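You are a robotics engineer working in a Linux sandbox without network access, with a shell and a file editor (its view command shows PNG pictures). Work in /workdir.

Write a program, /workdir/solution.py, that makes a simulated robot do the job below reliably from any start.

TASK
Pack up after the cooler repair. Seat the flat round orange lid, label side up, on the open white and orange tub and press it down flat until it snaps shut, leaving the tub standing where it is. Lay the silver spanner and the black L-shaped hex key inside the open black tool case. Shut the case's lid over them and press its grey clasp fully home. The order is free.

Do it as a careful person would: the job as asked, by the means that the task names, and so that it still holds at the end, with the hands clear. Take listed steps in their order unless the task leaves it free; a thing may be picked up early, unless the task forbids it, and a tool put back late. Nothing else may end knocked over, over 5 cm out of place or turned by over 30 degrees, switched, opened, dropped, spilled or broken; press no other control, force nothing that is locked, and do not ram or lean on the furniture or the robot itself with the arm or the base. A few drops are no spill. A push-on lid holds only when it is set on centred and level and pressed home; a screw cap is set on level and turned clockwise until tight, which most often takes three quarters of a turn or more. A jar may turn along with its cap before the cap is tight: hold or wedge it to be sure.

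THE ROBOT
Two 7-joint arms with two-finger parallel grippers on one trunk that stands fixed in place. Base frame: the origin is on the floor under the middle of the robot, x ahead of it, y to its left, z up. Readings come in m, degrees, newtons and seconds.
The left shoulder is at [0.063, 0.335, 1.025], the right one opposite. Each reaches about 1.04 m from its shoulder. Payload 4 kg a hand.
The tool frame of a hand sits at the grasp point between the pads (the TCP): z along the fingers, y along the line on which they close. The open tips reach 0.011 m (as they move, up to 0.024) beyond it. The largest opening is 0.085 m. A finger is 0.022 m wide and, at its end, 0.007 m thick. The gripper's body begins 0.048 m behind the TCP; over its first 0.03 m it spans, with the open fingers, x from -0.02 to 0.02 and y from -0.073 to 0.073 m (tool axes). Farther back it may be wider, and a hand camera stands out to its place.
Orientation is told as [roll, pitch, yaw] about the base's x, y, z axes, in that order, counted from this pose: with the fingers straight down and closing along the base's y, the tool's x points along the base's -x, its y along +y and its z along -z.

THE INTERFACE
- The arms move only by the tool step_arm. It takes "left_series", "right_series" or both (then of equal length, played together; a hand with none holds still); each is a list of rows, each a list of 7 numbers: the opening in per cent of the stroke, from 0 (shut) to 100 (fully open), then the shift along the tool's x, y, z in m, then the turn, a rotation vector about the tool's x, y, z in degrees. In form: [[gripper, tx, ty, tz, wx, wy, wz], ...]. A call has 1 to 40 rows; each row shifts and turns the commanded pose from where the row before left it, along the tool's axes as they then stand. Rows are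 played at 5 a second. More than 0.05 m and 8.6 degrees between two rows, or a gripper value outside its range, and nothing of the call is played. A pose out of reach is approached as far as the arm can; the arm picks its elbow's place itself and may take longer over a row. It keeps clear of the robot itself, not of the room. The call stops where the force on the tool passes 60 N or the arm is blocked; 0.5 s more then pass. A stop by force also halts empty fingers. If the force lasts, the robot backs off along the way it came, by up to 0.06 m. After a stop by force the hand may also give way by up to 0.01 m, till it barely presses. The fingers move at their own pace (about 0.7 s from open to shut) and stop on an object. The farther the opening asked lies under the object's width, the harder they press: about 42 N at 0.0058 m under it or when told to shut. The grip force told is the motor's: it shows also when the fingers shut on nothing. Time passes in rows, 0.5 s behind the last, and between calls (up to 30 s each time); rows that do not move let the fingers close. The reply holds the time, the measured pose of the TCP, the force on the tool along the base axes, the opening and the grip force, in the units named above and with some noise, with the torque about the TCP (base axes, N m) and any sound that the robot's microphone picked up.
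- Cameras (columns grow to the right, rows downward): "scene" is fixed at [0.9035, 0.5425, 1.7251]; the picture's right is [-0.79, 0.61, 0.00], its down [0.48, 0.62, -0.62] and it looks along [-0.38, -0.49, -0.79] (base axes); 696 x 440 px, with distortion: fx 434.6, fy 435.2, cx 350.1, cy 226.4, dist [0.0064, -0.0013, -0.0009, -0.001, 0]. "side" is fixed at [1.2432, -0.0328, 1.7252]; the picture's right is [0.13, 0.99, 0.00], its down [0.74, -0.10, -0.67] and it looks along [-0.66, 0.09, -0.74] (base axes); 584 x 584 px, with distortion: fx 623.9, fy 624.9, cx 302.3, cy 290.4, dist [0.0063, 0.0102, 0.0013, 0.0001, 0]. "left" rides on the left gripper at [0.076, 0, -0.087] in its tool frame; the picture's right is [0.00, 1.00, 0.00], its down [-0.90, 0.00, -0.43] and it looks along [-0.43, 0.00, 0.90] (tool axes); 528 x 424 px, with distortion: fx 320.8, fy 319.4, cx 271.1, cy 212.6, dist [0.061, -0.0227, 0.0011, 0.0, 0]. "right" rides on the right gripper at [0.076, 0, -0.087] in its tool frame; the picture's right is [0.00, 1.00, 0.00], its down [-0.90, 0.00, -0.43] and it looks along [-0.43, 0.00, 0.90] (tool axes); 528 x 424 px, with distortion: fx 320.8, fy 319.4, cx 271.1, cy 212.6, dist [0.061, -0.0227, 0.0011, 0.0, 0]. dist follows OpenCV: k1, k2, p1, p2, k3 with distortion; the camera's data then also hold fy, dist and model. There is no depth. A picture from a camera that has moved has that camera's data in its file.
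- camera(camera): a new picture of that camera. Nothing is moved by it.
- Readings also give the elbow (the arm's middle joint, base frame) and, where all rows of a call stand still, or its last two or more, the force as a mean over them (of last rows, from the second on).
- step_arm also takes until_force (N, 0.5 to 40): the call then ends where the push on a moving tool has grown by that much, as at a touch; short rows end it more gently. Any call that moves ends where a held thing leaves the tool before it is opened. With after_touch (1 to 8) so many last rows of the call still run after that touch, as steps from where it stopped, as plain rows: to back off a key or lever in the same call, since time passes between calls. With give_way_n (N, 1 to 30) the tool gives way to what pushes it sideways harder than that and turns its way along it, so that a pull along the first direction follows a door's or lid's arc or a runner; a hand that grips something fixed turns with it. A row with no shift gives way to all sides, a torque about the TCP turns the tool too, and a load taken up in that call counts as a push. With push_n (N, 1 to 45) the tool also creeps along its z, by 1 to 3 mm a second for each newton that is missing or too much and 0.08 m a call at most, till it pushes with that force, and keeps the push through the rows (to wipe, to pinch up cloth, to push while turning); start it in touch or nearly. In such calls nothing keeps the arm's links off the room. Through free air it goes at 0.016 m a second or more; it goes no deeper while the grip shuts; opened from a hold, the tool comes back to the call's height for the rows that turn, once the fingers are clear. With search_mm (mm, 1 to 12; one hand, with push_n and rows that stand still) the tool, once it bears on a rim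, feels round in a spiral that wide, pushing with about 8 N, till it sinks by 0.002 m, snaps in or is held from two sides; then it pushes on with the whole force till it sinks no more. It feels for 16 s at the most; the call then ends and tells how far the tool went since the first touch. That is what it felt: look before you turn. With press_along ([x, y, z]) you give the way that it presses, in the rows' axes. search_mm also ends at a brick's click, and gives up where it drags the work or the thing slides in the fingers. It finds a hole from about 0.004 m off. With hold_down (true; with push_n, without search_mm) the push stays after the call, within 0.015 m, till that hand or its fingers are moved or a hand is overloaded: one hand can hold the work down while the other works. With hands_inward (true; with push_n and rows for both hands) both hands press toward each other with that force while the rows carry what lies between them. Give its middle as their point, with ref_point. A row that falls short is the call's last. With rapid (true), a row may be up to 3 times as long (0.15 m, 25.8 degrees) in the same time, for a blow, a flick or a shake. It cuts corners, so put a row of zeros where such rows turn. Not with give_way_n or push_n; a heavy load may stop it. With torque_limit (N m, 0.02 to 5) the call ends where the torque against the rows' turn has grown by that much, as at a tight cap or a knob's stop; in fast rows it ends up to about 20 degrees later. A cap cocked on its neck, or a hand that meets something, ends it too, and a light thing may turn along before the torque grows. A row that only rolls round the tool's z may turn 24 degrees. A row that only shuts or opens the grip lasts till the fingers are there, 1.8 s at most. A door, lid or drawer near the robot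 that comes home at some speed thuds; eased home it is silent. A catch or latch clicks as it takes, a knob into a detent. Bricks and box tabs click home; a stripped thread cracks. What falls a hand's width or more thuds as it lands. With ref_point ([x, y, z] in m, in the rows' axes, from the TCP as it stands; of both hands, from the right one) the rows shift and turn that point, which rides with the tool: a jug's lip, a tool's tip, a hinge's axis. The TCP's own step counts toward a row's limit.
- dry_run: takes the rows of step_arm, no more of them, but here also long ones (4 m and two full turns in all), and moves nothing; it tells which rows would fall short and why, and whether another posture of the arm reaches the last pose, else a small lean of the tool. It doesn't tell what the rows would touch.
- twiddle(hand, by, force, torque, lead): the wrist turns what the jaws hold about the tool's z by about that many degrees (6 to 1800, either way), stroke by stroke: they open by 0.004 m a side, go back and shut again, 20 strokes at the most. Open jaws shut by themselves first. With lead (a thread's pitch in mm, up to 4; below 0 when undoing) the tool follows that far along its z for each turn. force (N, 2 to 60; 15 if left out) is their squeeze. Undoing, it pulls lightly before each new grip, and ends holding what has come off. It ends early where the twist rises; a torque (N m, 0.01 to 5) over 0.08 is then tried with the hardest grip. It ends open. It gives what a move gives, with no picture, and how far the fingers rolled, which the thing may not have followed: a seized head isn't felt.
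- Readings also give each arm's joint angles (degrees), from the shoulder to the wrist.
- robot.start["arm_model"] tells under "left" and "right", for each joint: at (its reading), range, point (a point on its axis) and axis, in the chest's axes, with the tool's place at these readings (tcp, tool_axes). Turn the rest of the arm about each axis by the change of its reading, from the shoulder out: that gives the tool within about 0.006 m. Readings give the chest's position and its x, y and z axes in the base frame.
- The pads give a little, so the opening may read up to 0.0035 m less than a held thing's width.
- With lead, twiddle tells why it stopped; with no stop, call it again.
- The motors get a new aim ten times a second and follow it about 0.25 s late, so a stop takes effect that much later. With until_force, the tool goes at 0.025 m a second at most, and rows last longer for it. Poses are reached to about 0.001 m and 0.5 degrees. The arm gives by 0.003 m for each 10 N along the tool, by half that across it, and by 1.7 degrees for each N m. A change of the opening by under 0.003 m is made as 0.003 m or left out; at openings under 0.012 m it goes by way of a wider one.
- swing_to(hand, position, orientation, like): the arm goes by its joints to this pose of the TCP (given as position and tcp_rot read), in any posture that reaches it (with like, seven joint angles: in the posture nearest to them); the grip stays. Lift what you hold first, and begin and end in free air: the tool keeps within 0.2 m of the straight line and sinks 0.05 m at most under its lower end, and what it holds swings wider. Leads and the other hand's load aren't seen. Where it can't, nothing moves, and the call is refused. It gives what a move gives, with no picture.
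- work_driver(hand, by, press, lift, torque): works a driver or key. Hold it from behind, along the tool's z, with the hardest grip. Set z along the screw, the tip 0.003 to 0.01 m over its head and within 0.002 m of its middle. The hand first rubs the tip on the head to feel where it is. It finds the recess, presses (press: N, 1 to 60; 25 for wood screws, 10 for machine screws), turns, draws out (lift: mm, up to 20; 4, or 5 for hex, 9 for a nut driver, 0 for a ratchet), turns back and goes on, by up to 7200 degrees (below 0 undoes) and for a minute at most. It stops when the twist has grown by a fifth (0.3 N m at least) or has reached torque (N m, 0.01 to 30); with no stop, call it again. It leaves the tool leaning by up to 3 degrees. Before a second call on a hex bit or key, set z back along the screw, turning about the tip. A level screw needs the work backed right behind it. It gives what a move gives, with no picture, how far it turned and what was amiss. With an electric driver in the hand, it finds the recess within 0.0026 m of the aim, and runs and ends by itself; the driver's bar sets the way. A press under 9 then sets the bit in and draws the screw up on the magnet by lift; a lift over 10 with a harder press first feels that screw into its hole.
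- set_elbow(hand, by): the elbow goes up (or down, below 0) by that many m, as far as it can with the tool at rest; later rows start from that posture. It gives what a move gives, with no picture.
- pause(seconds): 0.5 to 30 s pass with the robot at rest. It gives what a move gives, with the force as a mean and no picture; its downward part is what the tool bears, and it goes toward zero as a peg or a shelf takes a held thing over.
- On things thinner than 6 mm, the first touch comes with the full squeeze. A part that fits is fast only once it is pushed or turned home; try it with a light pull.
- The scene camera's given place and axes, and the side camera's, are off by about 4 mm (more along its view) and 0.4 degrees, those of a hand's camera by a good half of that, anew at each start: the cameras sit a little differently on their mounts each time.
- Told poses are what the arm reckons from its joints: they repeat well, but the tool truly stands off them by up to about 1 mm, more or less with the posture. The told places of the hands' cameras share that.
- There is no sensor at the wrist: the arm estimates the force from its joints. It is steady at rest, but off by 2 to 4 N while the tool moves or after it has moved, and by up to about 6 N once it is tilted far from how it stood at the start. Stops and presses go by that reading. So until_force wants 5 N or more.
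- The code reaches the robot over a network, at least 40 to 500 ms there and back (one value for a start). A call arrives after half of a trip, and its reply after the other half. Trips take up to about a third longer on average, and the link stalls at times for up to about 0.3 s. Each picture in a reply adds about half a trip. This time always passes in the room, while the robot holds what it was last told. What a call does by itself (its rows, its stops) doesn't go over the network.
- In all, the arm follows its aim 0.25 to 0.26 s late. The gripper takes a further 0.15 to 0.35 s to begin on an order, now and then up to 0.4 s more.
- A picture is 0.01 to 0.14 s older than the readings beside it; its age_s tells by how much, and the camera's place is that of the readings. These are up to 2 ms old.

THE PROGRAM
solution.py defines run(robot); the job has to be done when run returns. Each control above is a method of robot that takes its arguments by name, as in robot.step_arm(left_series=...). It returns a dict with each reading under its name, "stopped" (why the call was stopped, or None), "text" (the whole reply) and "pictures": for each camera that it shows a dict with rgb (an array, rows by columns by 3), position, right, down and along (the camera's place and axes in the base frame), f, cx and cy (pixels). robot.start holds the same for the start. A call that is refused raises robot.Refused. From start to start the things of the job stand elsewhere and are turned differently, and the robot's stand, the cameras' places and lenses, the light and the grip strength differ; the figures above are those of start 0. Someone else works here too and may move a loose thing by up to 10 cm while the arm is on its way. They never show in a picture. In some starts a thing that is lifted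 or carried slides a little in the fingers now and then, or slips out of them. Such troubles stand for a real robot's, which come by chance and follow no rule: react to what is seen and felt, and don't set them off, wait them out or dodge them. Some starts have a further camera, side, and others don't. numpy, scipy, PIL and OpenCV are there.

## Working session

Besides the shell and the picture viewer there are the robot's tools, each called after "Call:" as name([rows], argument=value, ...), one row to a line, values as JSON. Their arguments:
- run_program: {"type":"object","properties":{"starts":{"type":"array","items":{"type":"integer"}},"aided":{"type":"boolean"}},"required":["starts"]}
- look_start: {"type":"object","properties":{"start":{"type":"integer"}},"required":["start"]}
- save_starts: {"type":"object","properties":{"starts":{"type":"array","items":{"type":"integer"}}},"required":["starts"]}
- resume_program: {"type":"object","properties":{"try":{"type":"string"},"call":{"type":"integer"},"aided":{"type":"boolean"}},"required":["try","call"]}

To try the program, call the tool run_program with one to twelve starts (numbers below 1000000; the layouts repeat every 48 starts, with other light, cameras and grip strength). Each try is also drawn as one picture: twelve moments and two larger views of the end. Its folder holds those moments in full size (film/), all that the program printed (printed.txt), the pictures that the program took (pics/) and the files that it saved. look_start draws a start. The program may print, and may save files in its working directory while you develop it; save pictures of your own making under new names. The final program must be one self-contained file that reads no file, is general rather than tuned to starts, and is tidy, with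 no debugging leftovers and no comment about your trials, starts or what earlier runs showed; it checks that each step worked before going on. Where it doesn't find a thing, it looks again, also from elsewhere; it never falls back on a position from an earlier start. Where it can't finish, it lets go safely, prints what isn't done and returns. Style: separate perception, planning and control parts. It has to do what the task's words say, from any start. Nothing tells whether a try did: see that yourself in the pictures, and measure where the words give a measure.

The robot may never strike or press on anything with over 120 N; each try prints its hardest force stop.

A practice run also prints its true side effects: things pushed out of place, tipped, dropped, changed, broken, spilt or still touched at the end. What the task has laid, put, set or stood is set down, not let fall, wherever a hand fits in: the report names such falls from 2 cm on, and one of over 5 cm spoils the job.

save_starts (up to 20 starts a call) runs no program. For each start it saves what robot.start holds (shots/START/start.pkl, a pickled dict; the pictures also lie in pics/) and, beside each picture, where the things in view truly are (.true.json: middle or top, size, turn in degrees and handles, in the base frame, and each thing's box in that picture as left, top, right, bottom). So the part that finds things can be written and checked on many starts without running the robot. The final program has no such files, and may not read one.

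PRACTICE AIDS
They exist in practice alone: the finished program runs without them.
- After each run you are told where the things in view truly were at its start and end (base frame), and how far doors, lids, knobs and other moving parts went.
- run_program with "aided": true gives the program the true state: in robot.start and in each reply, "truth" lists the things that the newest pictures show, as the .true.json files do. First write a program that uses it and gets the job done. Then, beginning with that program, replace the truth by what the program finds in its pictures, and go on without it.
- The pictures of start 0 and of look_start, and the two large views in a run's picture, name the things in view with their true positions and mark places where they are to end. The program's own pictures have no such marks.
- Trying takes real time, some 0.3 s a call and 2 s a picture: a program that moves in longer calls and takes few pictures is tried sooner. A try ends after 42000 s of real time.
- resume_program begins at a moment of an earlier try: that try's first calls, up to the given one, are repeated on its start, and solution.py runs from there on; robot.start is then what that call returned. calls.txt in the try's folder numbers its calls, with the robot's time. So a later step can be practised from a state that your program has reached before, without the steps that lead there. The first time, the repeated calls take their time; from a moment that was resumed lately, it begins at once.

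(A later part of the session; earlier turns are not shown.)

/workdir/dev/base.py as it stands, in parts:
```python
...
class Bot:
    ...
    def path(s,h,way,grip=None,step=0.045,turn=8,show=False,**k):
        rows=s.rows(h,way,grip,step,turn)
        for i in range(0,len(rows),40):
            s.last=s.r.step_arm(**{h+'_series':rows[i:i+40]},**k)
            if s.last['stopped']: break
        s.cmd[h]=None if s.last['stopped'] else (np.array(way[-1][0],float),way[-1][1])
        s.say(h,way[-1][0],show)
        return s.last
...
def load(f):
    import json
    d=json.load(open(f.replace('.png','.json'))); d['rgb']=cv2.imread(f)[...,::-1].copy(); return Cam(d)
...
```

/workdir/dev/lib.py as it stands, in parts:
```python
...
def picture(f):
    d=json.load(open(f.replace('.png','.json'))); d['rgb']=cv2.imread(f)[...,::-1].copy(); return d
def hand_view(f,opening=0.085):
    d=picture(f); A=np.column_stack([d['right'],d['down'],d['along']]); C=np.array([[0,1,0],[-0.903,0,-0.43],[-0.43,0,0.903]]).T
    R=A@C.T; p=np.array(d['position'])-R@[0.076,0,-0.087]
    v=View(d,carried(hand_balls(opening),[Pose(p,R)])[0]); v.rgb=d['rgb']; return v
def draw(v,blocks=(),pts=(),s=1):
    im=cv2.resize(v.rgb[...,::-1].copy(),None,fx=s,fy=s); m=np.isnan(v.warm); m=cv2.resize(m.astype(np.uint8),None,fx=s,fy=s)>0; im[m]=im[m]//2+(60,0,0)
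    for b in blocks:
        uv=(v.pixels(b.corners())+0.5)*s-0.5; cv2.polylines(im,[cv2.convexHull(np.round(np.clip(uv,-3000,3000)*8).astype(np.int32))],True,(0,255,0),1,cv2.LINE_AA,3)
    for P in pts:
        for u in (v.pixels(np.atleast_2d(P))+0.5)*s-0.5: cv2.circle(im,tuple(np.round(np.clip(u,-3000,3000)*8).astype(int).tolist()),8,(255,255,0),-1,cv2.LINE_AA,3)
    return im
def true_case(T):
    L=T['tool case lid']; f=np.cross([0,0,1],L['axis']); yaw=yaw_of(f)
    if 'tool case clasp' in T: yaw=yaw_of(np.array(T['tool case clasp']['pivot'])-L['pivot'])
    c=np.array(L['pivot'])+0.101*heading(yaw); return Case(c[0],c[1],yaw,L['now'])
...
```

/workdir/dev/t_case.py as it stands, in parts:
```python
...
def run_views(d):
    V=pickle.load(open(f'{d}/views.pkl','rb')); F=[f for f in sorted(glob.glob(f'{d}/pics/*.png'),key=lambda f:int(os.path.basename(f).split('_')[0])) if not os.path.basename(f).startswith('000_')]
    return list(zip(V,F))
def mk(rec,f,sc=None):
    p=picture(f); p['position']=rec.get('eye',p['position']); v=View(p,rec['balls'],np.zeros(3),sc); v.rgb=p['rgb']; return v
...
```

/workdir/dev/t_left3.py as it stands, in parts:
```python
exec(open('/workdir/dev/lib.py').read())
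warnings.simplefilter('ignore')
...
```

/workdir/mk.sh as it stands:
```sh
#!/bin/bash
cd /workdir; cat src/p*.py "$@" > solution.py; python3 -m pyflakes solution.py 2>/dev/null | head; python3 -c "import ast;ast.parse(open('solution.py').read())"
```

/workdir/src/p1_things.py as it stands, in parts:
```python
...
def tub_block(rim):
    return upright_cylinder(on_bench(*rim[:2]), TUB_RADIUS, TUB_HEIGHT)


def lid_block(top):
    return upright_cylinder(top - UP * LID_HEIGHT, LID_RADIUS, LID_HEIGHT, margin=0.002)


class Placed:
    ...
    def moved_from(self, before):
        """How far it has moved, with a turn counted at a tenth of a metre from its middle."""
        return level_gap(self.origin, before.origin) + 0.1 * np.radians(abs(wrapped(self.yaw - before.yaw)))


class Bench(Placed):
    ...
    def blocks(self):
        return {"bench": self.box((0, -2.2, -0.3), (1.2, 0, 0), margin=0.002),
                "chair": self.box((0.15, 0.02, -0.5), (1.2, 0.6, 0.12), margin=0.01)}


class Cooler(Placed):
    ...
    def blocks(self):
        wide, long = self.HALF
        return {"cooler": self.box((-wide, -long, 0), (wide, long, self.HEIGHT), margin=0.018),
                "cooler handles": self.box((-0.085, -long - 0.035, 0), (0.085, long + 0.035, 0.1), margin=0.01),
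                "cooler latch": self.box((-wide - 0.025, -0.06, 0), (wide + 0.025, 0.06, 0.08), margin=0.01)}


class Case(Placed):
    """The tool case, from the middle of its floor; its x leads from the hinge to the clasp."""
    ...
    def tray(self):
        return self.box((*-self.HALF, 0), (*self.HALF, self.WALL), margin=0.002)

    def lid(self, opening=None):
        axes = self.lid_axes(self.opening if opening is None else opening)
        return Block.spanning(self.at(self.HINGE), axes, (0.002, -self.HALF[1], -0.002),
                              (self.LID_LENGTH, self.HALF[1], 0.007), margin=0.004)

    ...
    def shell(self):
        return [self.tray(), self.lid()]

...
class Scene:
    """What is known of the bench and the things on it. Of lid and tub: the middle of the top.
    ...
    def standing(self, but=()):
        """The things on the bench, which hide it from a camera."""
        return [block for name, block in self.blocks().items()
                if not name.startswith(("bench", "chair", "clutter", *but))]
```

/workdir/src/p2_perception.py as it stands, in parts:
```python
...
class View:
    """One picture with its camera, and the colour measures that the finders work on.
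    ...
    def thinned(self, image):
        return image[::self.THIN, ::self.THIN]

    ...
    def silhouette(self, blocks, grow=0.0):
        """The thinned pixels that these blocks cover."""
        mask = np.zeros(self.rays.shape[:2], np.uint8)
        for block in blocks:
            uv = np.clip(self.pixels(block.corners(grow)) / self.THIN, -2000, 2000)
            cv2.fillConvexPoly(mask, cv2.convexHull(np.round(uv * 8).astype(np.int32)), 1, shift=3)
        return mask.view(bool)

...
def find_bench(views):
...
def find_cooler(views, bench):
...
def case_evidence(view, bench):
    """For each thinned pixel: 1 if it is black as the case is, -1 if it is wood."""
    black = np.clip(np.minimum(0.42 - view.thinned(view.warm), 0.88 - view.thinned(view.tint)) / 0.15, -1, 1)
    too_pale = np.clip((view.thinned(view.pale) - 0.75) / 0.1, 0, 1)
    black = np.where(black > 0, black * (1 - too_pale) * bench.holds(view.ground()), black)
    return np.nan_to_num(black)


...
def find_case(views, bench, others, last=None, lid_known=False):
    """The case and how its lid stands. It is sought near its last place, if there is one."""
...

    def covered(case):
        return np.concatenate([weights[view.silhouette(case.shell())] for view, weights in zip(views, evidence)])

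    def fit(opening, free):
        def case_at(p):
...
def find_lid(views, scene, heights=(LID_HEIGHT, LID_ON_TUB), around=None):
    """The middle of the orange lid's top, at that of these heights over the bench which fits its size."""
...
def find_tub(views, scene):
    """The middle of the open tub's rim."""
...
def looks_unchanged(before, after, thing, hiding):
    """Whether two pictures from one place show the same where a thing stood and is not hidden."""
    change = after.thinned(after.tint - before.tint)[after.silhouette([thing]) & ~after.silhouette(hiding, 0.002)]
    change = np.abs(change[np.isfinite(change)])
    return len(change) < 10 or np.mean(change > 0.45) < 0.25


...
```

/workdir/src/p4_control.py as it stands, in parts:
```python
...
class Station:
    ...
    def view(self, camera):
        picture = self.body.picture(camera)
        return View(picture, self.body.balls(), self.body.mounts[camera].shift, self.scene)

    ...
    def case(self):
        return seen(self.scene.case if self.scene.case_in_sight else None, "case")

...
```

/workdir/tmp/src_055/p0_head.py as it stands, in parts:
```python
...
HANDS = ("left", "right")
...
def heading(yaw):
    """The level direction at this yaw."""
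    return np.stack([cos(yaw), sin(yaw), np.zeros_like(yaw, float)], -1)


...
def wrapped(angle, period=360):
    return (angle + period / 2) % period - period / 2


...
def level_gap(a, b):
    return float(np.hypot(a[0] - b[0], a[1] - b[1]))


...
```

View /workdir/tmp/m1.png

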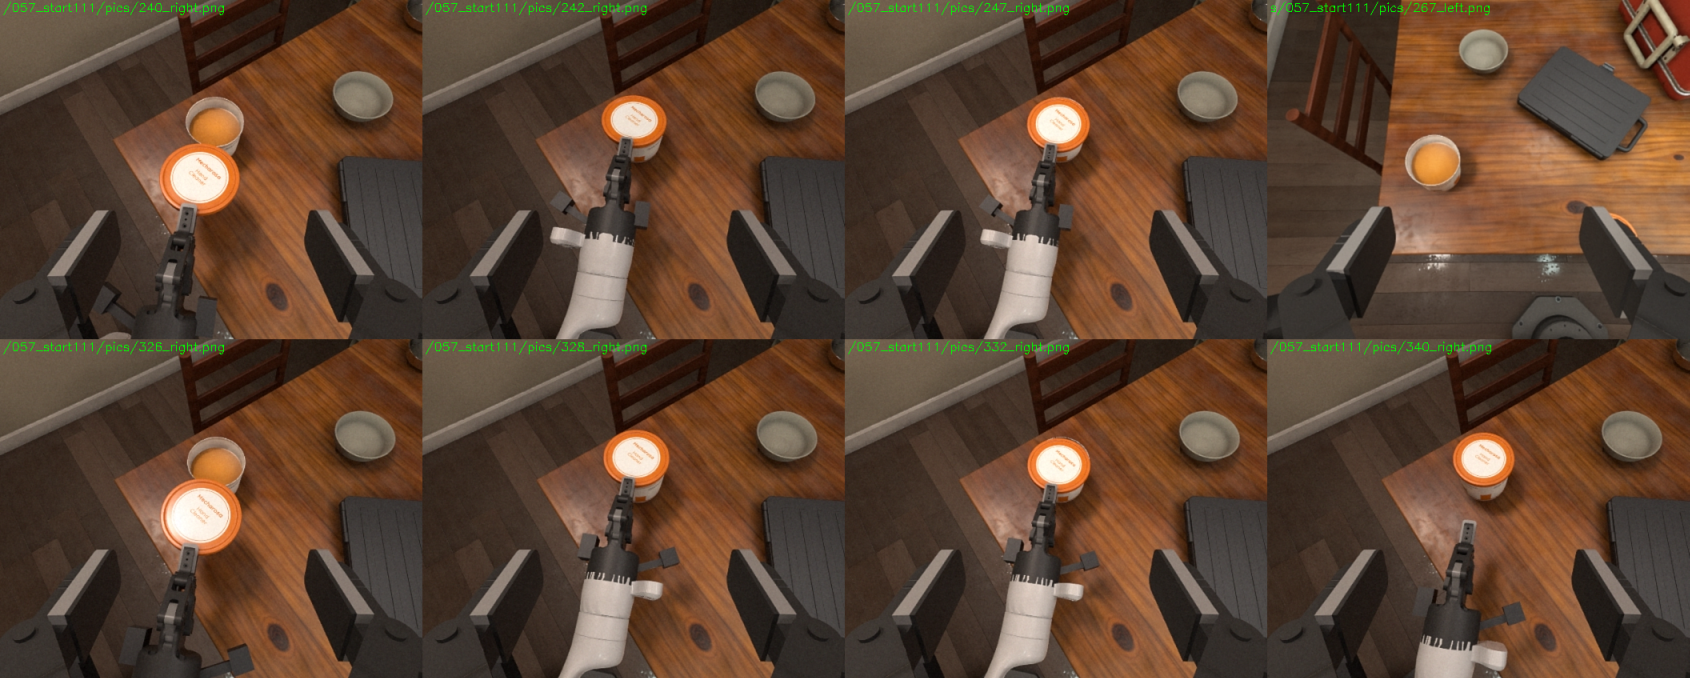

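View /workdir/tmp/m2.png

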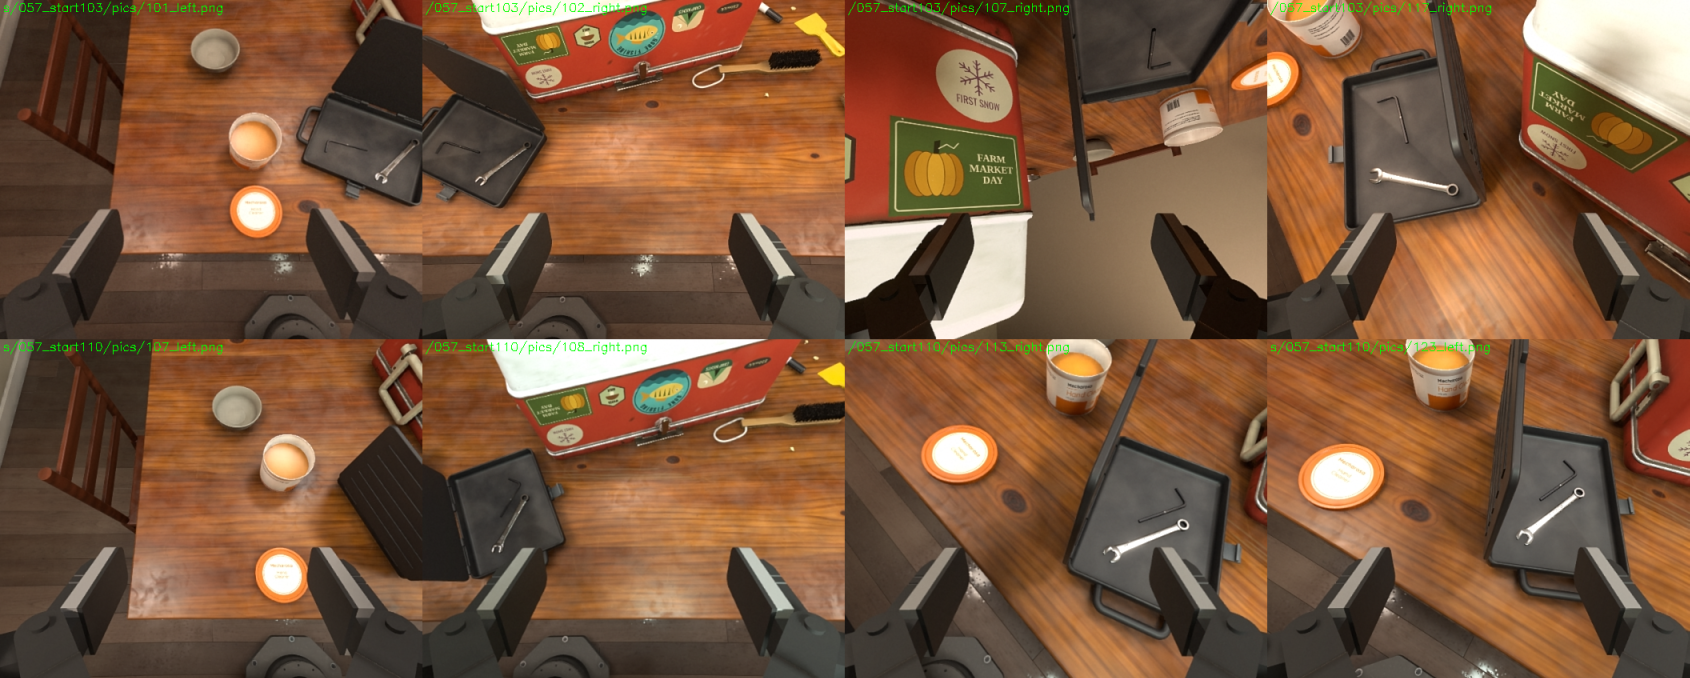

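```bash
cd /workdir && cat > dev/t_close.py <<'E'
exec(open('/workdir/dev/lib.py').read())
warnings.simplefilter('ignore')
out=[]
for s,a,b,c,true,lid in((103,'101_left','102_right','107_right',(0.671,0.002,155),(0.52,0.27)),(110,'107_left','108_right','113_right',(0.618,-0.071,-66),(0.47,0.27))):
    P=f'/workdir/runs/057_start{s}/pics/'
    V=[hand_view(P+f+'.png') for f in(a,b)]; bench=find_bench(V); cooler=find_cooler(V,bench)
    others=list(cooler.blocks().values())
    last=find_case(V,bench,others,Case(*true,92)); print(s,last.origin.round(3),round(last.yaw,1),round(last.opening,1),last.opening_in_doubt)
    v=hand_view(P+c+'.png'); w=case_evidence(v,bench); w=np.where(v.silhouette(others),np.minimum(w,0),w)
    for op in(90,92,97,105,last.opening):
        k=Case(*last.origin[:2],last.yaw,op); bl=w[v.silhouette(k.shell())]; print('   ',round(op,1),bl.sum().round(),(bl.sum()/np.abs(bl).sum()).round(2),len(bl), find_case([v],bench,others,k,True) is not None)
    out+=[draw(v,last.shell()),cv2.resize(np.repeat((127+127*w).astype(np.uint8)[...,None],3,2),v.shape[::-1],interpolation=0)]
cv2.imwrite('/workdir/tmp/m1.png',np.vstack([np.hstack(out[:2]),np.hstack(out[2:])]))
E
python3 dev/t_close.py; grep -n "def lowering_options" -B42 -A22 src/p3_planning.py
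```

```text
103 [0.673 0.003 0.88 ] 153.1 90.0 False
    90 1870.0 0.72 3033 False
    92 2031.0 0.83 2924 False
    97 1632.0 0.57 3242 False
    105 867.0 0.25 3924 False
    90.0 1870.0 0.72 3033 False
110 [ 0.617 -0.072  0.88 ] -66.8 94.0 False
    90 2540.0 0.8 4335 True
    92 2935.0 0.9 4446 True
    97 2172.0 0.54 5173 False
    105 1178.0 0.24 6209 False
    94.0 2662.0 0.75 4737 True
612-            yield option
613-
614-
615-def freeing_options(planner, scene, tool):
616-    """A finger tip bears on the tool near one end, and draws it to where it has room and is in reach."""
617-    def room(outlines):
618-        return room_on_bench(outlines, scene, tool.kind)
619-
620-    shifts = np.vstack([far * heading(np.arange(0, 360, 20)) for far in np.arange(0.03, 0.18, 0.02)])
621-    start, *rooms = (room(tool.outline() + part * shifts[:, None]) for part in (0, 0.33, 0.66, 1))
622-    reach = np.min([np.linalg.norm((tool.origin + shifts - arm.shoulder)[:, :2], axis=1)
623-                    for arm in planner.arms.values()], axis=0)
624-    costs = 40 * np.maximum(0.045 - rooms[-1], 0) + 4 * np.linalg.norm(shifts, axis=1) + 10 * np.maximum(reach - 0.6, 0)
625-    costs[(rooms[-1] < 0.012) | (np.min(rooms, axis=0) < np.minimum(start, 0.015) - 0.002)] = np.inf
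626-    for point, i in itertools.product(tool.near_ends(), np.argsort(costs)[:min(5, np.isfinite(costs).sum())]):
627-        for option in stroke_options(planner, [point, point + shifts[i]], ("bench",)):
628-            option.cost += costs[i] + 30 * max(0.04 - room(point[None, None])[0], 0)
629-            yield option
630-
631-
632-# ---------------------------------------------------------------- ways to shut the case
633-
634-STRADDLE_OPENING = 0.046
635-
636-
637-def straddle_poses(case, side, z, radius, flip):
638-    """The open fingers take the lid's side edge between them, lower it and draw out from under it."""
639-    outward = side * case.axes[:, 1]
640-    nearly_shut = np.degrees((0.003 + 0.014 / np.hypot(z[0], z[1])) / radius)
641-    openings = np.linspace(np.mean(Case.STAYS_OPEN), nearly_shut, 11)
642-    poses = []
643-    for opening, play, depth in zip(openings, [0.017, 0.008] + [0] * 9, [0.028] + [0.02] * 10):
644-        along, _, over = case.lid_axes(opening).T
645-        edge = case.at(Case.HINGE) + radius * along + Case.HALF[1] * outward - 0.002 * over
646-        y = unit(np.cross(z, along))
647-        y *= np.sign(y @ over)
648-        tcp = edge + (STRADDLE_OPENING / 2 - play) * y + (depth - tip_reach(STRADDLE_OPENING)) * z
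649-        poses.append(Pose(tcp, np.column_stack([np.cross(flip * y, z), flip * y, z])))
650-    sliding_off = shifted(poses[-1], 0.026 * outward)
651-    return [backed_off(poses[0], 0.09), *poses, sliding_off, backed_off(sliding_off, 0.08)], openings
652-
653-
654:def lowering_options(case):
655-    body = hand_balls(STRADDLE_OPENING)[FINGER_BALLS:]
656-    for side, lean, swivel, radius, flip in itertools.product(
657-            (1, -1), (42, 52, 62), (0, -18, 18, -35, 35), (0.17, 0.13, 0.1), (1, -1)):
658-        z = leaning(lean, case.yaw - side * 90 + swivel)
659-        poses, openings = straddle_poses(case, side, z, radius, flip)
660-        balls = carried(body, poses[1:-2])
661-        room = min((case.lid(opening).distance(b[:, :3]) - b[:, 3]).min() for opening, b in zip(openings, balls))
662-        if room > 0.004:
663-            for hand in HANDS:
664-                yield Option(abs(lean - 55) / 40 + (swivel / 40) ** 2 + 8 * (0.17 - radius), hand, poses,
665-                             STRADDLE_OPENING, ("case", "case handle"), Case.LIDS)
666-
667-
668-PINCH_OPENING = 0.043
669-
670-
671-def clasp_pose(case, R, out, up):
672-    """The pose in which the finger tips' edge toward the case is this far out and up from the clasp's pivot."""
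673-    ahead = case.axes[:, 0]
674-    side = np.sign(R[:, 0] @ ahead) * FINGER_HALF_WIDTH * R[:, 0]
675-    return Pose(case.at(Case.CLASP) + out * ahead + up * UP + side - tip_reach(0.02) * R[:, 2], R)
676-
```

View /workdir/tmp/m1.png

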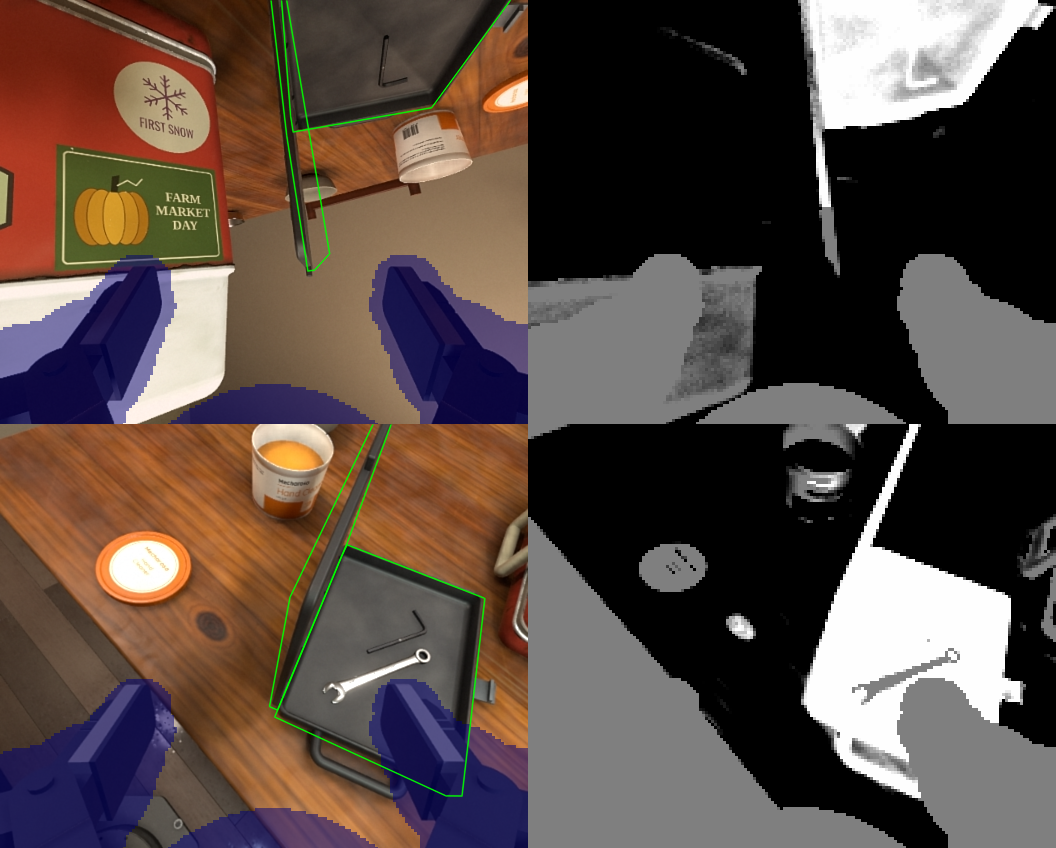

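```bash
cd /workdir && cat > dev/t_tubcheck.py <<'E'
exec(open('/workdir/dev/lib.py').read())
warnings.simplefilter('ignore')
def files(r,cam): return [f for f in sorted(glob.glob(f'{r}/pics/*_{cam}.png'),key=lambda f:int(os.path.basename(f).split('_')[0])) if not os.path.basename(f).startswith('000')]
rows=[]
for d in sorted(glob.glob('/workdir/runs/*/views.pkl')):
    r=os.path.dirname(d); V=pickle.load(open(d,'rb'))
    for cam in HANDS:
        vs=[v for v in V if v['camera']==cam]; fs=files(r,cam)
        if len(vs)!=len(fs): continue
        for i in range(len(vs)-2):
            w=[v['where'] for v in vs[i:i+3]]
            if 'bring_lid' in w[0] and all(x.split('<')[0]=='lower_lid' or x.split('<')[1]=='lower_lid' for x in w[1:]) and 'bring_lid' not in w[1] and 'hand cleaner tub' in vs[i]['truth']:
                A,B=(View(picture(fs[k]),vs[k]['balls']) for k in(i,i+2))
                sc=Scene(); tub=find_tub([A],sc)
                la=find_lid([A],sc,[0.13],None); 
                rows.append((fs[i][14:],fs[i],fs[i+2],vs[i],vs[i+2]))
print(len(rows)); pickle.dump(rows,open('/workdir/tmp/tubcheck.pkl','wb'))
print(sum('lid' in r[3]['seen'] for r in rows),sum('lid' in r[4]['seen'] for r in rows))
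E
python3 dev/t_tubcheck.py; grep -n "def lid_place_poses" -A22 src/p3_planning.py; grep -n "def plan_watching" -A16 src/p3_planning.py; cat dev/t_case2.py | head -30
```

```text
823:def lid_place_poses(tub, in_hand, R):
824-    """The lid is laid on the rim as near the middle as the lower finger lets it, then pushed on."""
825-    z, tip = R[:, 2], tip_reach(LID_HEIGHT)
826-    aside = np.clip(abs(in_hand[0]) - FINGER_HALF_WIDTH, 0, TUB_RADIUS)
827-    short = np.sqrt((TUB_RADIUS + 0.005) ** 2 - aside ** 2) - (in_hand[2] - tip)
828-    laid = Pose(tub - short * z - R @ (in_hand * (1, 0, 1)) + (LID_HEIGHT / 2 + 0.0007) * UP, R)
829-    pushed = Pose(tub - (LID_RADIUS - 0.002 + tip_reach(0)) * z + 0.003 * UP, R)
830-    before = shifted(pushed, -(short + 0.018) * z - 0.006 * UP)     # the tipped lid's near edge rises as it goes
831-    above = shifted(laid, 0.025 * UP)
832-    return [shifted(above, 0.045 * UP - 0.125 * z), above, laid, backed_off(laid, 0.035), before, pushed,
833-            shifted(before, 0.04 * UP - 0.05 * z)]
834-
835-
836-def lid_place_options(hand, tub, in_hand, R):
837-    for spin in range(-180, 180, 12):
838-        yield Option(abs(spin) / 200, hand, lid_place_poses(tub, in_hand, yawed(spin) @ R), LID_OPENING,
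839-                     ("tub",), load=lid_load(in_hand))
840-
841-
842-def lid_return_options(bench, hand, in_hand, R):
843-    """Ways to lay the held lid back on the bench's edge; failing that, to let it go just over the bench."""
844-    for spin, roll, y in itertools.product(range(-180, 180, 15), (0, 180), np.arange(-0.4, 0.5, 0.07)):
845-        axes = yawed(spin) @ R @ yawed(roll)
862:def plan_watching(planner, placing, tub, avoid=()):
863-    """A place for the other hand's camera that sees the tub and the lid that is brought to it."""
864-    watcher = other_hand(placing.hand)
865-    options = viewing_options(planner.supposing(placing.hand, placing.postures[0]), tub, [watcher], avoid)
866-    return planner.reserving(placing).best(options)
867-
868-
869-def plan_lid_grip(planner, scene, lid):
870-    """A grip on the lid, as it juts over the edge at this place, from which it can be taken to the tub."""
871-    found = []
872-    for grip in itertools.islice(planner.plans(lid_grip_options(scene.bench, lid, scene.lid_upturned)), 6):
873-        if found and grip.cost + 0.5 > min(found)[0]:
874-            break
875-        later = planner.supposing(grip.hand, grip.postures[-1]).with_blocks({"lid": None})
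876-        in_hand = label_in_hand(lid, scene.lid_upturned, grip.poses[1])
877-        place = later.best(lid_place_options(grip.hand, scene.tub, in_hand, grip.poses[-1].R))
878-        if place:
exec(open('/workdir/dev/t_case.py').read().split("if __name__")[0])
def groups(R):
    i=0
    while i<len(R):
        w=R[i][0]['where']
        if w.startswith('check_case'): yield 'close',[i]; i+=1
        elif w.startswith('glance'): yield 'glance',[i,i+1]; i+=2
        elif w.startswith('survey'):
            j=i
            while j<len(R) and R[j][0]['where'].startswith('survey') and (j<i+3 or R[j][0]['camera']!='left' or R[j-1][0]['camera'] not in('side','scene')): j+=1
            yield 'survey',list(range(i,j)); i=j
        else: i+=1
def share(views,bench,others,case):
    b=np.concatenate([np.where(v.silhouette(others),np.minimum(e:=case_evidence(v,bench),0),e)[v.silhouette(case.shell())] for v in views]); return b.sum(),b.sum()/max(np.abs(b).sum(),1)
rng=np.random.default_rng(0); rows=[]
for d in sys.argv[1:]:
    R=run_views(d); V=[mk(*r) for r in R[:3]]; sc=Scene(); sc.bench=find_bench(V); sc.cooler=find_cooler(V,sc.bench); others=sc.standing(); prev=None
    for kind,idx in list(groups(R))[:22]:
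        t=sc.case=true_case(R[idx[-1]][0]['truth']); V=[mk(*R[i],sc if idx[0] else None) for i in idx]; key=(kind,round(t.opening),*(t.origin*50).round())
        if key==prev and kind!='close': continue
        prev=key; t.opening=0 if t.opening<3 else t.opening
        last=None if idx[0]==0 else Case(*t.origin[:2]+rng.normal(0,0.003,2),t.yaw+rng.normal(),t.opening)
        c=find_case(V,sc.bench,others,last,kind=='close'); s=share(V,sc.bench,others,t)
        e=(level_gap(c.origin,t.origin)*1000,abs(wrapped(c.yaw-t.yaw)),abs(c.opening-t.opening)) if c else (99,99,99)
        rows.append((kind,*e,*s))
        if e[0]>(5 if kind=='close' else 9) or e[1]>3 or e[2]>(14 if c and c.opening_in_doubt else 7) or s[1]<(0.68 if kind=='close' else 0.83): print(d[5:],kind,idx[0],'open',round(t.opening),'err',np.round(e,1).tolist(),'sum',int(s[0]),'share',round(s[1],2))
for k in('survey','glance','close'):
    a=np.array([r[1:] for r in rows if r[0]==k]); ok=a[:,0]<99; print(k,len(a),'missed',(~ok).sum(),'mean',a[ok,:3].mean(0).round(2),'min share',a[:,4].min().round(2))Traceback (most recent call last):
  File "/workdir/dev/t_tubcheck.py", line 12, in <module>
    if 'bring_lid' in w[0] and all(x.split('<')[0]=='lower_lid' or x.split('<')[1]=='lower_lid' for x in w[1:]) and 'bring_lid' not in w[1] and 'hand cleaner tub' in vs[i]['truth']:
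                               ~~~^^^^^^^^^^^^^^^^^^^^^^^^^^^^^^^^^^^^^^^^^^^^^^^^^^^^^^^^^^^^^^^^^^^^^^^^^^^^^
  File "/workdir/dev/t_tubcheck.py", line 12, in <genexpr>
    if 'bring_lid' in w[0] and all(x.split('<')[0]=='lower_lid' or x.split('<')[1]=='lower_lid' for x in w[1:]) and 'bring_lid' not in w[1] and 'hand cleaner tub' in vs[i]['truth']:
                                                                   ~~~~~~~~~~~~^^^
IndexError: list index out of range
```

```bash
cd /workdir && cat > dev/t_tubcheck.py <<'E'
exec(open('/workdir/dev/lib.py').read())
warnings.simplefilter('ignore')
def files(r,cam): return [f for f in sorted(glob.glob(f'{r}/pics/*_{cam}.png'),key=lambda f:int(os.path.basename(f).split('_')[0])) if not os.path.basename(f).startswith('000')]
rows=[]; rng=np.random.default_rng(0)
for d in sorted(glob.glob('/workdir/runs/*/views.pkl')):
    r=os.path.dirname(d); V=pickle.load(open(d,'rb'))
    for cam in HANDS:
        vs=[v for v in V if v['camera']==cam]; fs=files(r,cam)
        if len(vs)!=len(fs): continue
        for i in range(len(vs)-2):
            w=[v['where'] for v in vs[i:i+3]]
            if w[0].startswith('bring_lid') and w[1].startswith('lower_lid') and w[2].startswith('lower_lid'):
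                A,B=(View(picture(fs[k]),vs[k]['balls']) for k in(i,i+2))
                sc=Scene(); tub=find_tub([A],sc)
                if tub is None: continue
                la=find_lid([A],sc,[0.169]); lb=find_lid([B],sc,[0.0995],tub)
                if la is None or lb is None: continue
                o=[]
                for grow in(0.002,0.005):
                    m=B.silhouette([tub_block(tub)])&~B.silhouette([lid_block(la),lid_block(lb+[*rng.normal(0,0.002,2),0])],grow)
                    c=np.abs(B.thinned(B.tint-A.tint)[m]); c=c[np.isfinite(c)]; o+=[len(c),np.mean(c>0.45) if len(c) else 0]
                rows.append((fs[i][14:],*o))
print(len(rows))
for r in sorted(rows,key=lambda r:-r[2])[:12]: print(r[0],np.round(r[1:],2).tolist())
a=np.array([r[1:] for r in rows]); print(np.percentile(a,[10,25,50,75,90],axis=0).round(2))
E
python3 dev/t_tubcheck.py; sed -n 1,14p dev/t_case.py
```

```text
63
024_start19/pics/264_left.png [52.0, 0.1, 6.0, 0.0]
043_start27/pics/181_left.png [11.0, 0.09, 0.0, 0.0]
054_start67/pics/208_left.png [41.0, 0.05, 2.0, 0.0]
047_start29/pics/440_right.png [217.0, 0.03, 129.0, 0.01]
048_start29/pics/320_right.png [202.0, 0.03, 156.0, 0.02]
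054_start60/pics/235_right.png [184.0, 0.02, 169.0, 0.02]
043_start30/pics/240_right.png [210.0, 0.01, 158.0, 0.0]
049_start48/pics/190_right.png [185.0, 0.01, 120.0, 0.0]
036_start4/pics/181_right.png [216.0, 0.0, 136.0, 0.0]
024_start0/pics/210_right.png [167.0, 0.0, 124.0, 0.0]
024_start1/pics/249_right.png [1.0, 0.0, 0.0, 0.0]
024_start8/pics/219_right.png [22.0, 0.0, 0.0, 0.0]
[[1.200e+00 0.000e+00 0.000e+00 0.000e+00]
 [4.000e+00 0.000e+00 0.000e+00 0.000e+00]
 [1.300e+01 0.000e+00 0.000e+00 0.000e+00]
 [3.600e+01 0.000e+00 8.500e+00 0.000e+00]
 [1.806e+02 1.000e-02 1.178e+02 0.000e+00]]
exec(open('/workdir/dev/lib.py').read())
def run_views(d):
    V=pickle.load(open(f'{d}/views.pkl','rb')); F=[f for f in sorted(glob.glob(f'{d}/pics/*.png'),key=lambda f:int(os.path.basename(f).split('_')[0])) if not os.path.basename(f).startswith('000_')]
    return list(zip(V,F))
def mk(rec,f,sc=None):
    p=picture(f); p['position']=rec.get('eye',p['position']); v=View(p,rec['balls'],np.zeros(3),sc); v.rgb=p['rgb']; return v
if __name__=='__main__':
    d=sys.argv[1]; R=run_views(d); ims=[]
    for i in map(int,sys.argv[2:]):
        rec,f=R[i]; v=mk(rec,f); c=true_case(rec['truth']); 
        ims.append(draw(v,pts=[case_outline(v,c)[0]]))
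    while len(ims)%3: ims.append(ims[0]*0)
    cv2.imwrite('tmp/m1.png',np.vstack([np.hstack(ims[i:i+3]) for i in range(0,len(ims),3)]))
```

```bash
cd /workdir && cp -r src tmp/src_057 && cat > dev/t_close2.py <<'E'
exec(open('/workdir/dev/t_case.py').read().split("if __name__")[0])
warnings.simplefilter('ignore')
rng=np.random.default_rng(0); rows=[]
for d in sorted(glob.glob('/workdir/runs/054_*')+glob.glob('/workdir/runs/049_*')+glob.glob('/workdir/runs/043_*')+glob.glob('/workdir/runs/042_*')):
    R=run_views(d); sc=None
    for rec,f in R:
        if rec['where'].startswith('check_case') and 'tool case lid' in rec['truth']:
            t=true_case(rec['truth'])
            if t.opening<80: continue
            if sc is None:
                V=[mk(*r) for r in R[:3]]; sc=Scene(); sc.bench=find_bench(V)
                if sc.bench is None: sc=None; break
                sc.cooler=find_cooler(V,sc.bench); others=sc.standing()
            sc.case=t; v=mk(rec,f,sc)
            for err,far in((0,0),(4,0),(-4,0),(10,0),(2,0.07)):
                op=np.clip(t.opening+(err if t.opening<98 else -abs(err)),90,105)
                last=Case(*t.origin[:2]+rng.normal(0,0.003,2)+far*heading(rng.uniform(0,360))[:2],t.yaw+rng.normal(),op)
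                c=find_case([v],sc.bench,others,last,True)
                rows.append((err,*((level_gap(c.origin,t.origin)*1000,abs(wrapped(c.yaw-t.yaw)),c.moved_from(last)>0.02) if c else (np.nan,np.nan,1))))
a=np.array(rows,float)
for e in(0,4,-4,10,2):
    b=a[a[:,0]==e]; print(e,len(b),'missed',np.isnan(b[:,1]).sum(),'refused',b[:,3].sum(),'err mm',np.nanpercentile(b[:,1],[50,90,100]).round(1),'deg',np.nanpercentile(b[:,2],[50,90,100]).round(1))
E
time python3 dev/t_close2.py
cat > dev/e21.py <<'E'
from dev.ed import sub
sub('p2','''    def covered(case):
        return np.concatenate([weights[view.silhouette(case.shell())] for view, weights in zip(views, evidence)])
''','''    def covered(case):
        shell = [case.tray()] if lid_known and case.opening else case.shell()   # from close by, each degree tells
        return np.concatenate([weights[view.silhouette(shell)] for view, weights in zip(views, evidence)])
''')
E
PYTHONPATH=. python3 dev/e21.py; python3 dev/t_close2.py; python3 dev/t_close.py
```

```text
0 35 missed 1 refused 1.0 err mm [ 3.7  7.  10.8] deg [1.4 3.  3.7]
4 35 missed 2 refused 3.0 err mm [ 3.8  8.6 15.6] deg [1.2 3.1 4.3]
-4 35 missed 0 refused 0.0 err mm [ 4.1  7.1 11. ] deg [1.4 3.2 3.7]
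10 35 missed 11 refused 12.0 err mm [ 4.1  7.1 21.1] deg [1.4 3.9 5.1]
2 35 missed 3 refused 35.0 err mm [  3.6   9.8 158.3] deg [1.1 2.9 7.5]
0 35 missed 0 refused 0.0 err mm [ 3.7  6.9 10.8] deg [1.3 2.9 3.7]
4 35 missed 0 refused 0.0 err mm [ 3.8  7.6 10.5] deg [1.3 3.2 4.3]
-4 35 missed 0 refused 0.0 err mm [ 4.1  7.1 11. ] deg [1.4 3.2 3.7]
10 35 missed 0 refused 0.0 err mm [ 3.9  7.1 10.5] deg [1.4 2.8 4.2]
2 35 missed 0 refused 34.0 err mm [ 3.6  9.7 73.1] deg [1.2 3.  3.5]
103 [0.673 0.003 0.88 ] 153.1 90.0 False
    90 1870.0 0.72 3033 True
    92 2031.0 0.83 2924 True
    97 1632.0 0.57 3242 True
    105 867.0 0.25 3924 True
    90.0 1870.0 0.72 3033 True
110 [ 0.617 -0.072  0.88 ] -66.8 94.0 False
    90 2540.0 0.8 4335 True
    92 2935.0 0.9 4446 True
    97 2172.0 0.54 5173 True
    105 1178.0 0.24 6209 True
    94.0 2662.0 0.75 4737 True
real	1m55.639s
user	1m53.941s
sys	0m0.246s
```

```bash
cd /workdir && cp tmp/src_057/p2_perception.py src/ && cat > dev/e21.py <<'E'
from dev.ed import sub
sub('p2','''    def covered(case):
        return np.concatenate([weights[view.silhouette(case.shell())] for view, weights in zip(views, evidence)])
''','''    def under(shell):
        return np.concatenate([weights[view.silhouette(shell)] for view, weights in zip(views, evidence)])

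    def covered(case):
        if lid_known and case.opening:      # seen edge-on from close by, each degree of the lid tells
            return max((under([case.tray(), case.lid(end)]) for end in np.linspace(*Case.STAYS_OPEN, 11)), key=np.sum)
        return under(case.shell())
''')
sub('p2','''    change = after.thinned(after.tint - before.tint)[after.silhouette([thing]) & ~after.silhouette(hiding, 0.002)]
    change = np.abs(change[np.isfinite(change)])
    return len(change) < 10 or np.mean(change > 0.45) < 0.25
''','''    change = after.thinned(after.tint - before.tint)[after.silhouette([thing]) & ~after.silhouette(hiding, 0.005)]
    change = np.abs(change[np.isfinite(change)])
    return len(change) < 25 or np.mean(change > 0.45) < 0.25    # a sliver tells nothing
''')
E
PYTHONPATH=. python3 dev/e21.py; sed -i 's/(10,0),(2,0.07))/(10,0),(2,0.07),(2,0.05),(2,0.09))/' dev/t_close2.py; python3 dev/t_close2.py; python3 dev/t_close.py; awk 'length>120' src/*.py
```

```text
0 35 missed 0 refused 0.0 err mm [ 3.7  7.5 10.2] deg [1.5 2.8 3.9]
4 35 missed 0 refused 0.0 err mm [ 3.7  6.9 10.1] deg [1.5 2.8 4.2]
-4 35 missed 0 refused 1.0 err mm [ 3.7  7.6 10.1] deg [1.4 3.1 4.2]
10 35 missed 0 refused 1.0 err mm [ 3.7  7.3 11.6] deg [1.3 2.5 5.4]
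2 105 missed 3 refused 105.0 err mm [ 4.3  9.3 14.7] deg [1.2 2.7 7. ]
103 [0.673 0.003 0.88 ] 153.1 90.0 False
    90 1870.0 0.72 3033 False
    92 2031.0 0.83 2924 False
    97 1632.0 0.57 3242 False
    105 867.0 0.25 3924 True
    90.0 1870.0 0.72 3033 False
110 [ 0.617 -0.072  0.88 ] -66.8 94.0 False
    90 2540.0 0.8 4335 True
    92 2935.0 0.9 4446 True
    97 2172.0 0.54 5173 True
    105 1178.0 0.24 6209 True
    94.0 2662.0 0.75 4737 True
```

```bash
cd /workdir && cat > dev/t_close3.py <<'E'
exec(open('/workdir/dev/lib.py').read())
warnings.simplefilter('ignore')
P='/workdir/runs/057_start103/pics/'
V=[hand_view(P+f+'.png') for f in('101_left','102_right')]; bench=find_bench(V); cooler=find_cooler(V,bench); others=list(cooler.blocks().values())
v=hand_view(P+'107_right.png'); w=case_evidence(v,bench); w=np.where(v.silhouette(others),np.minimum(w,0),w)
f=fit_case_outline; ims=[]
def fit_case_outline(views,case):
    c,q=f(views,case); b=max((w[v.silhouette([c.tray(),c.lid(o)])] for o in np.linspace(90,105,11)),key=np.sum)
    print(case.origin.round(3),round(case.yaw,1),'->',c.origin.round(3),round(c.yaw,1),round(q,1),b.sum().round(),(b.sum()/np.abs(b).sum()).round(2)); ims.append(draw(v,c.shell())); return c,q
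print(find_case([v],bench,others,Case(0.673,0.003,153.1,90),True))
cv2.imwrite('/workdir/tmp/m1.png',np.hstack(ims))
E
python3 dev/t_close3.py
```

```text
[ 0.673 -0.005  0.88 ] 154.1 -> [0.677 0.006 0.88 ] 158.6 21.9 1540.0 0.53
[0.673 0.003 0.88 ] 153.1 -> [0.677 0.006 0.88 ] 158.6 22.6 1541.0 0.53
None
```

```bash
cd /workdir && ./mk.sh
```

```text
(no output)
```

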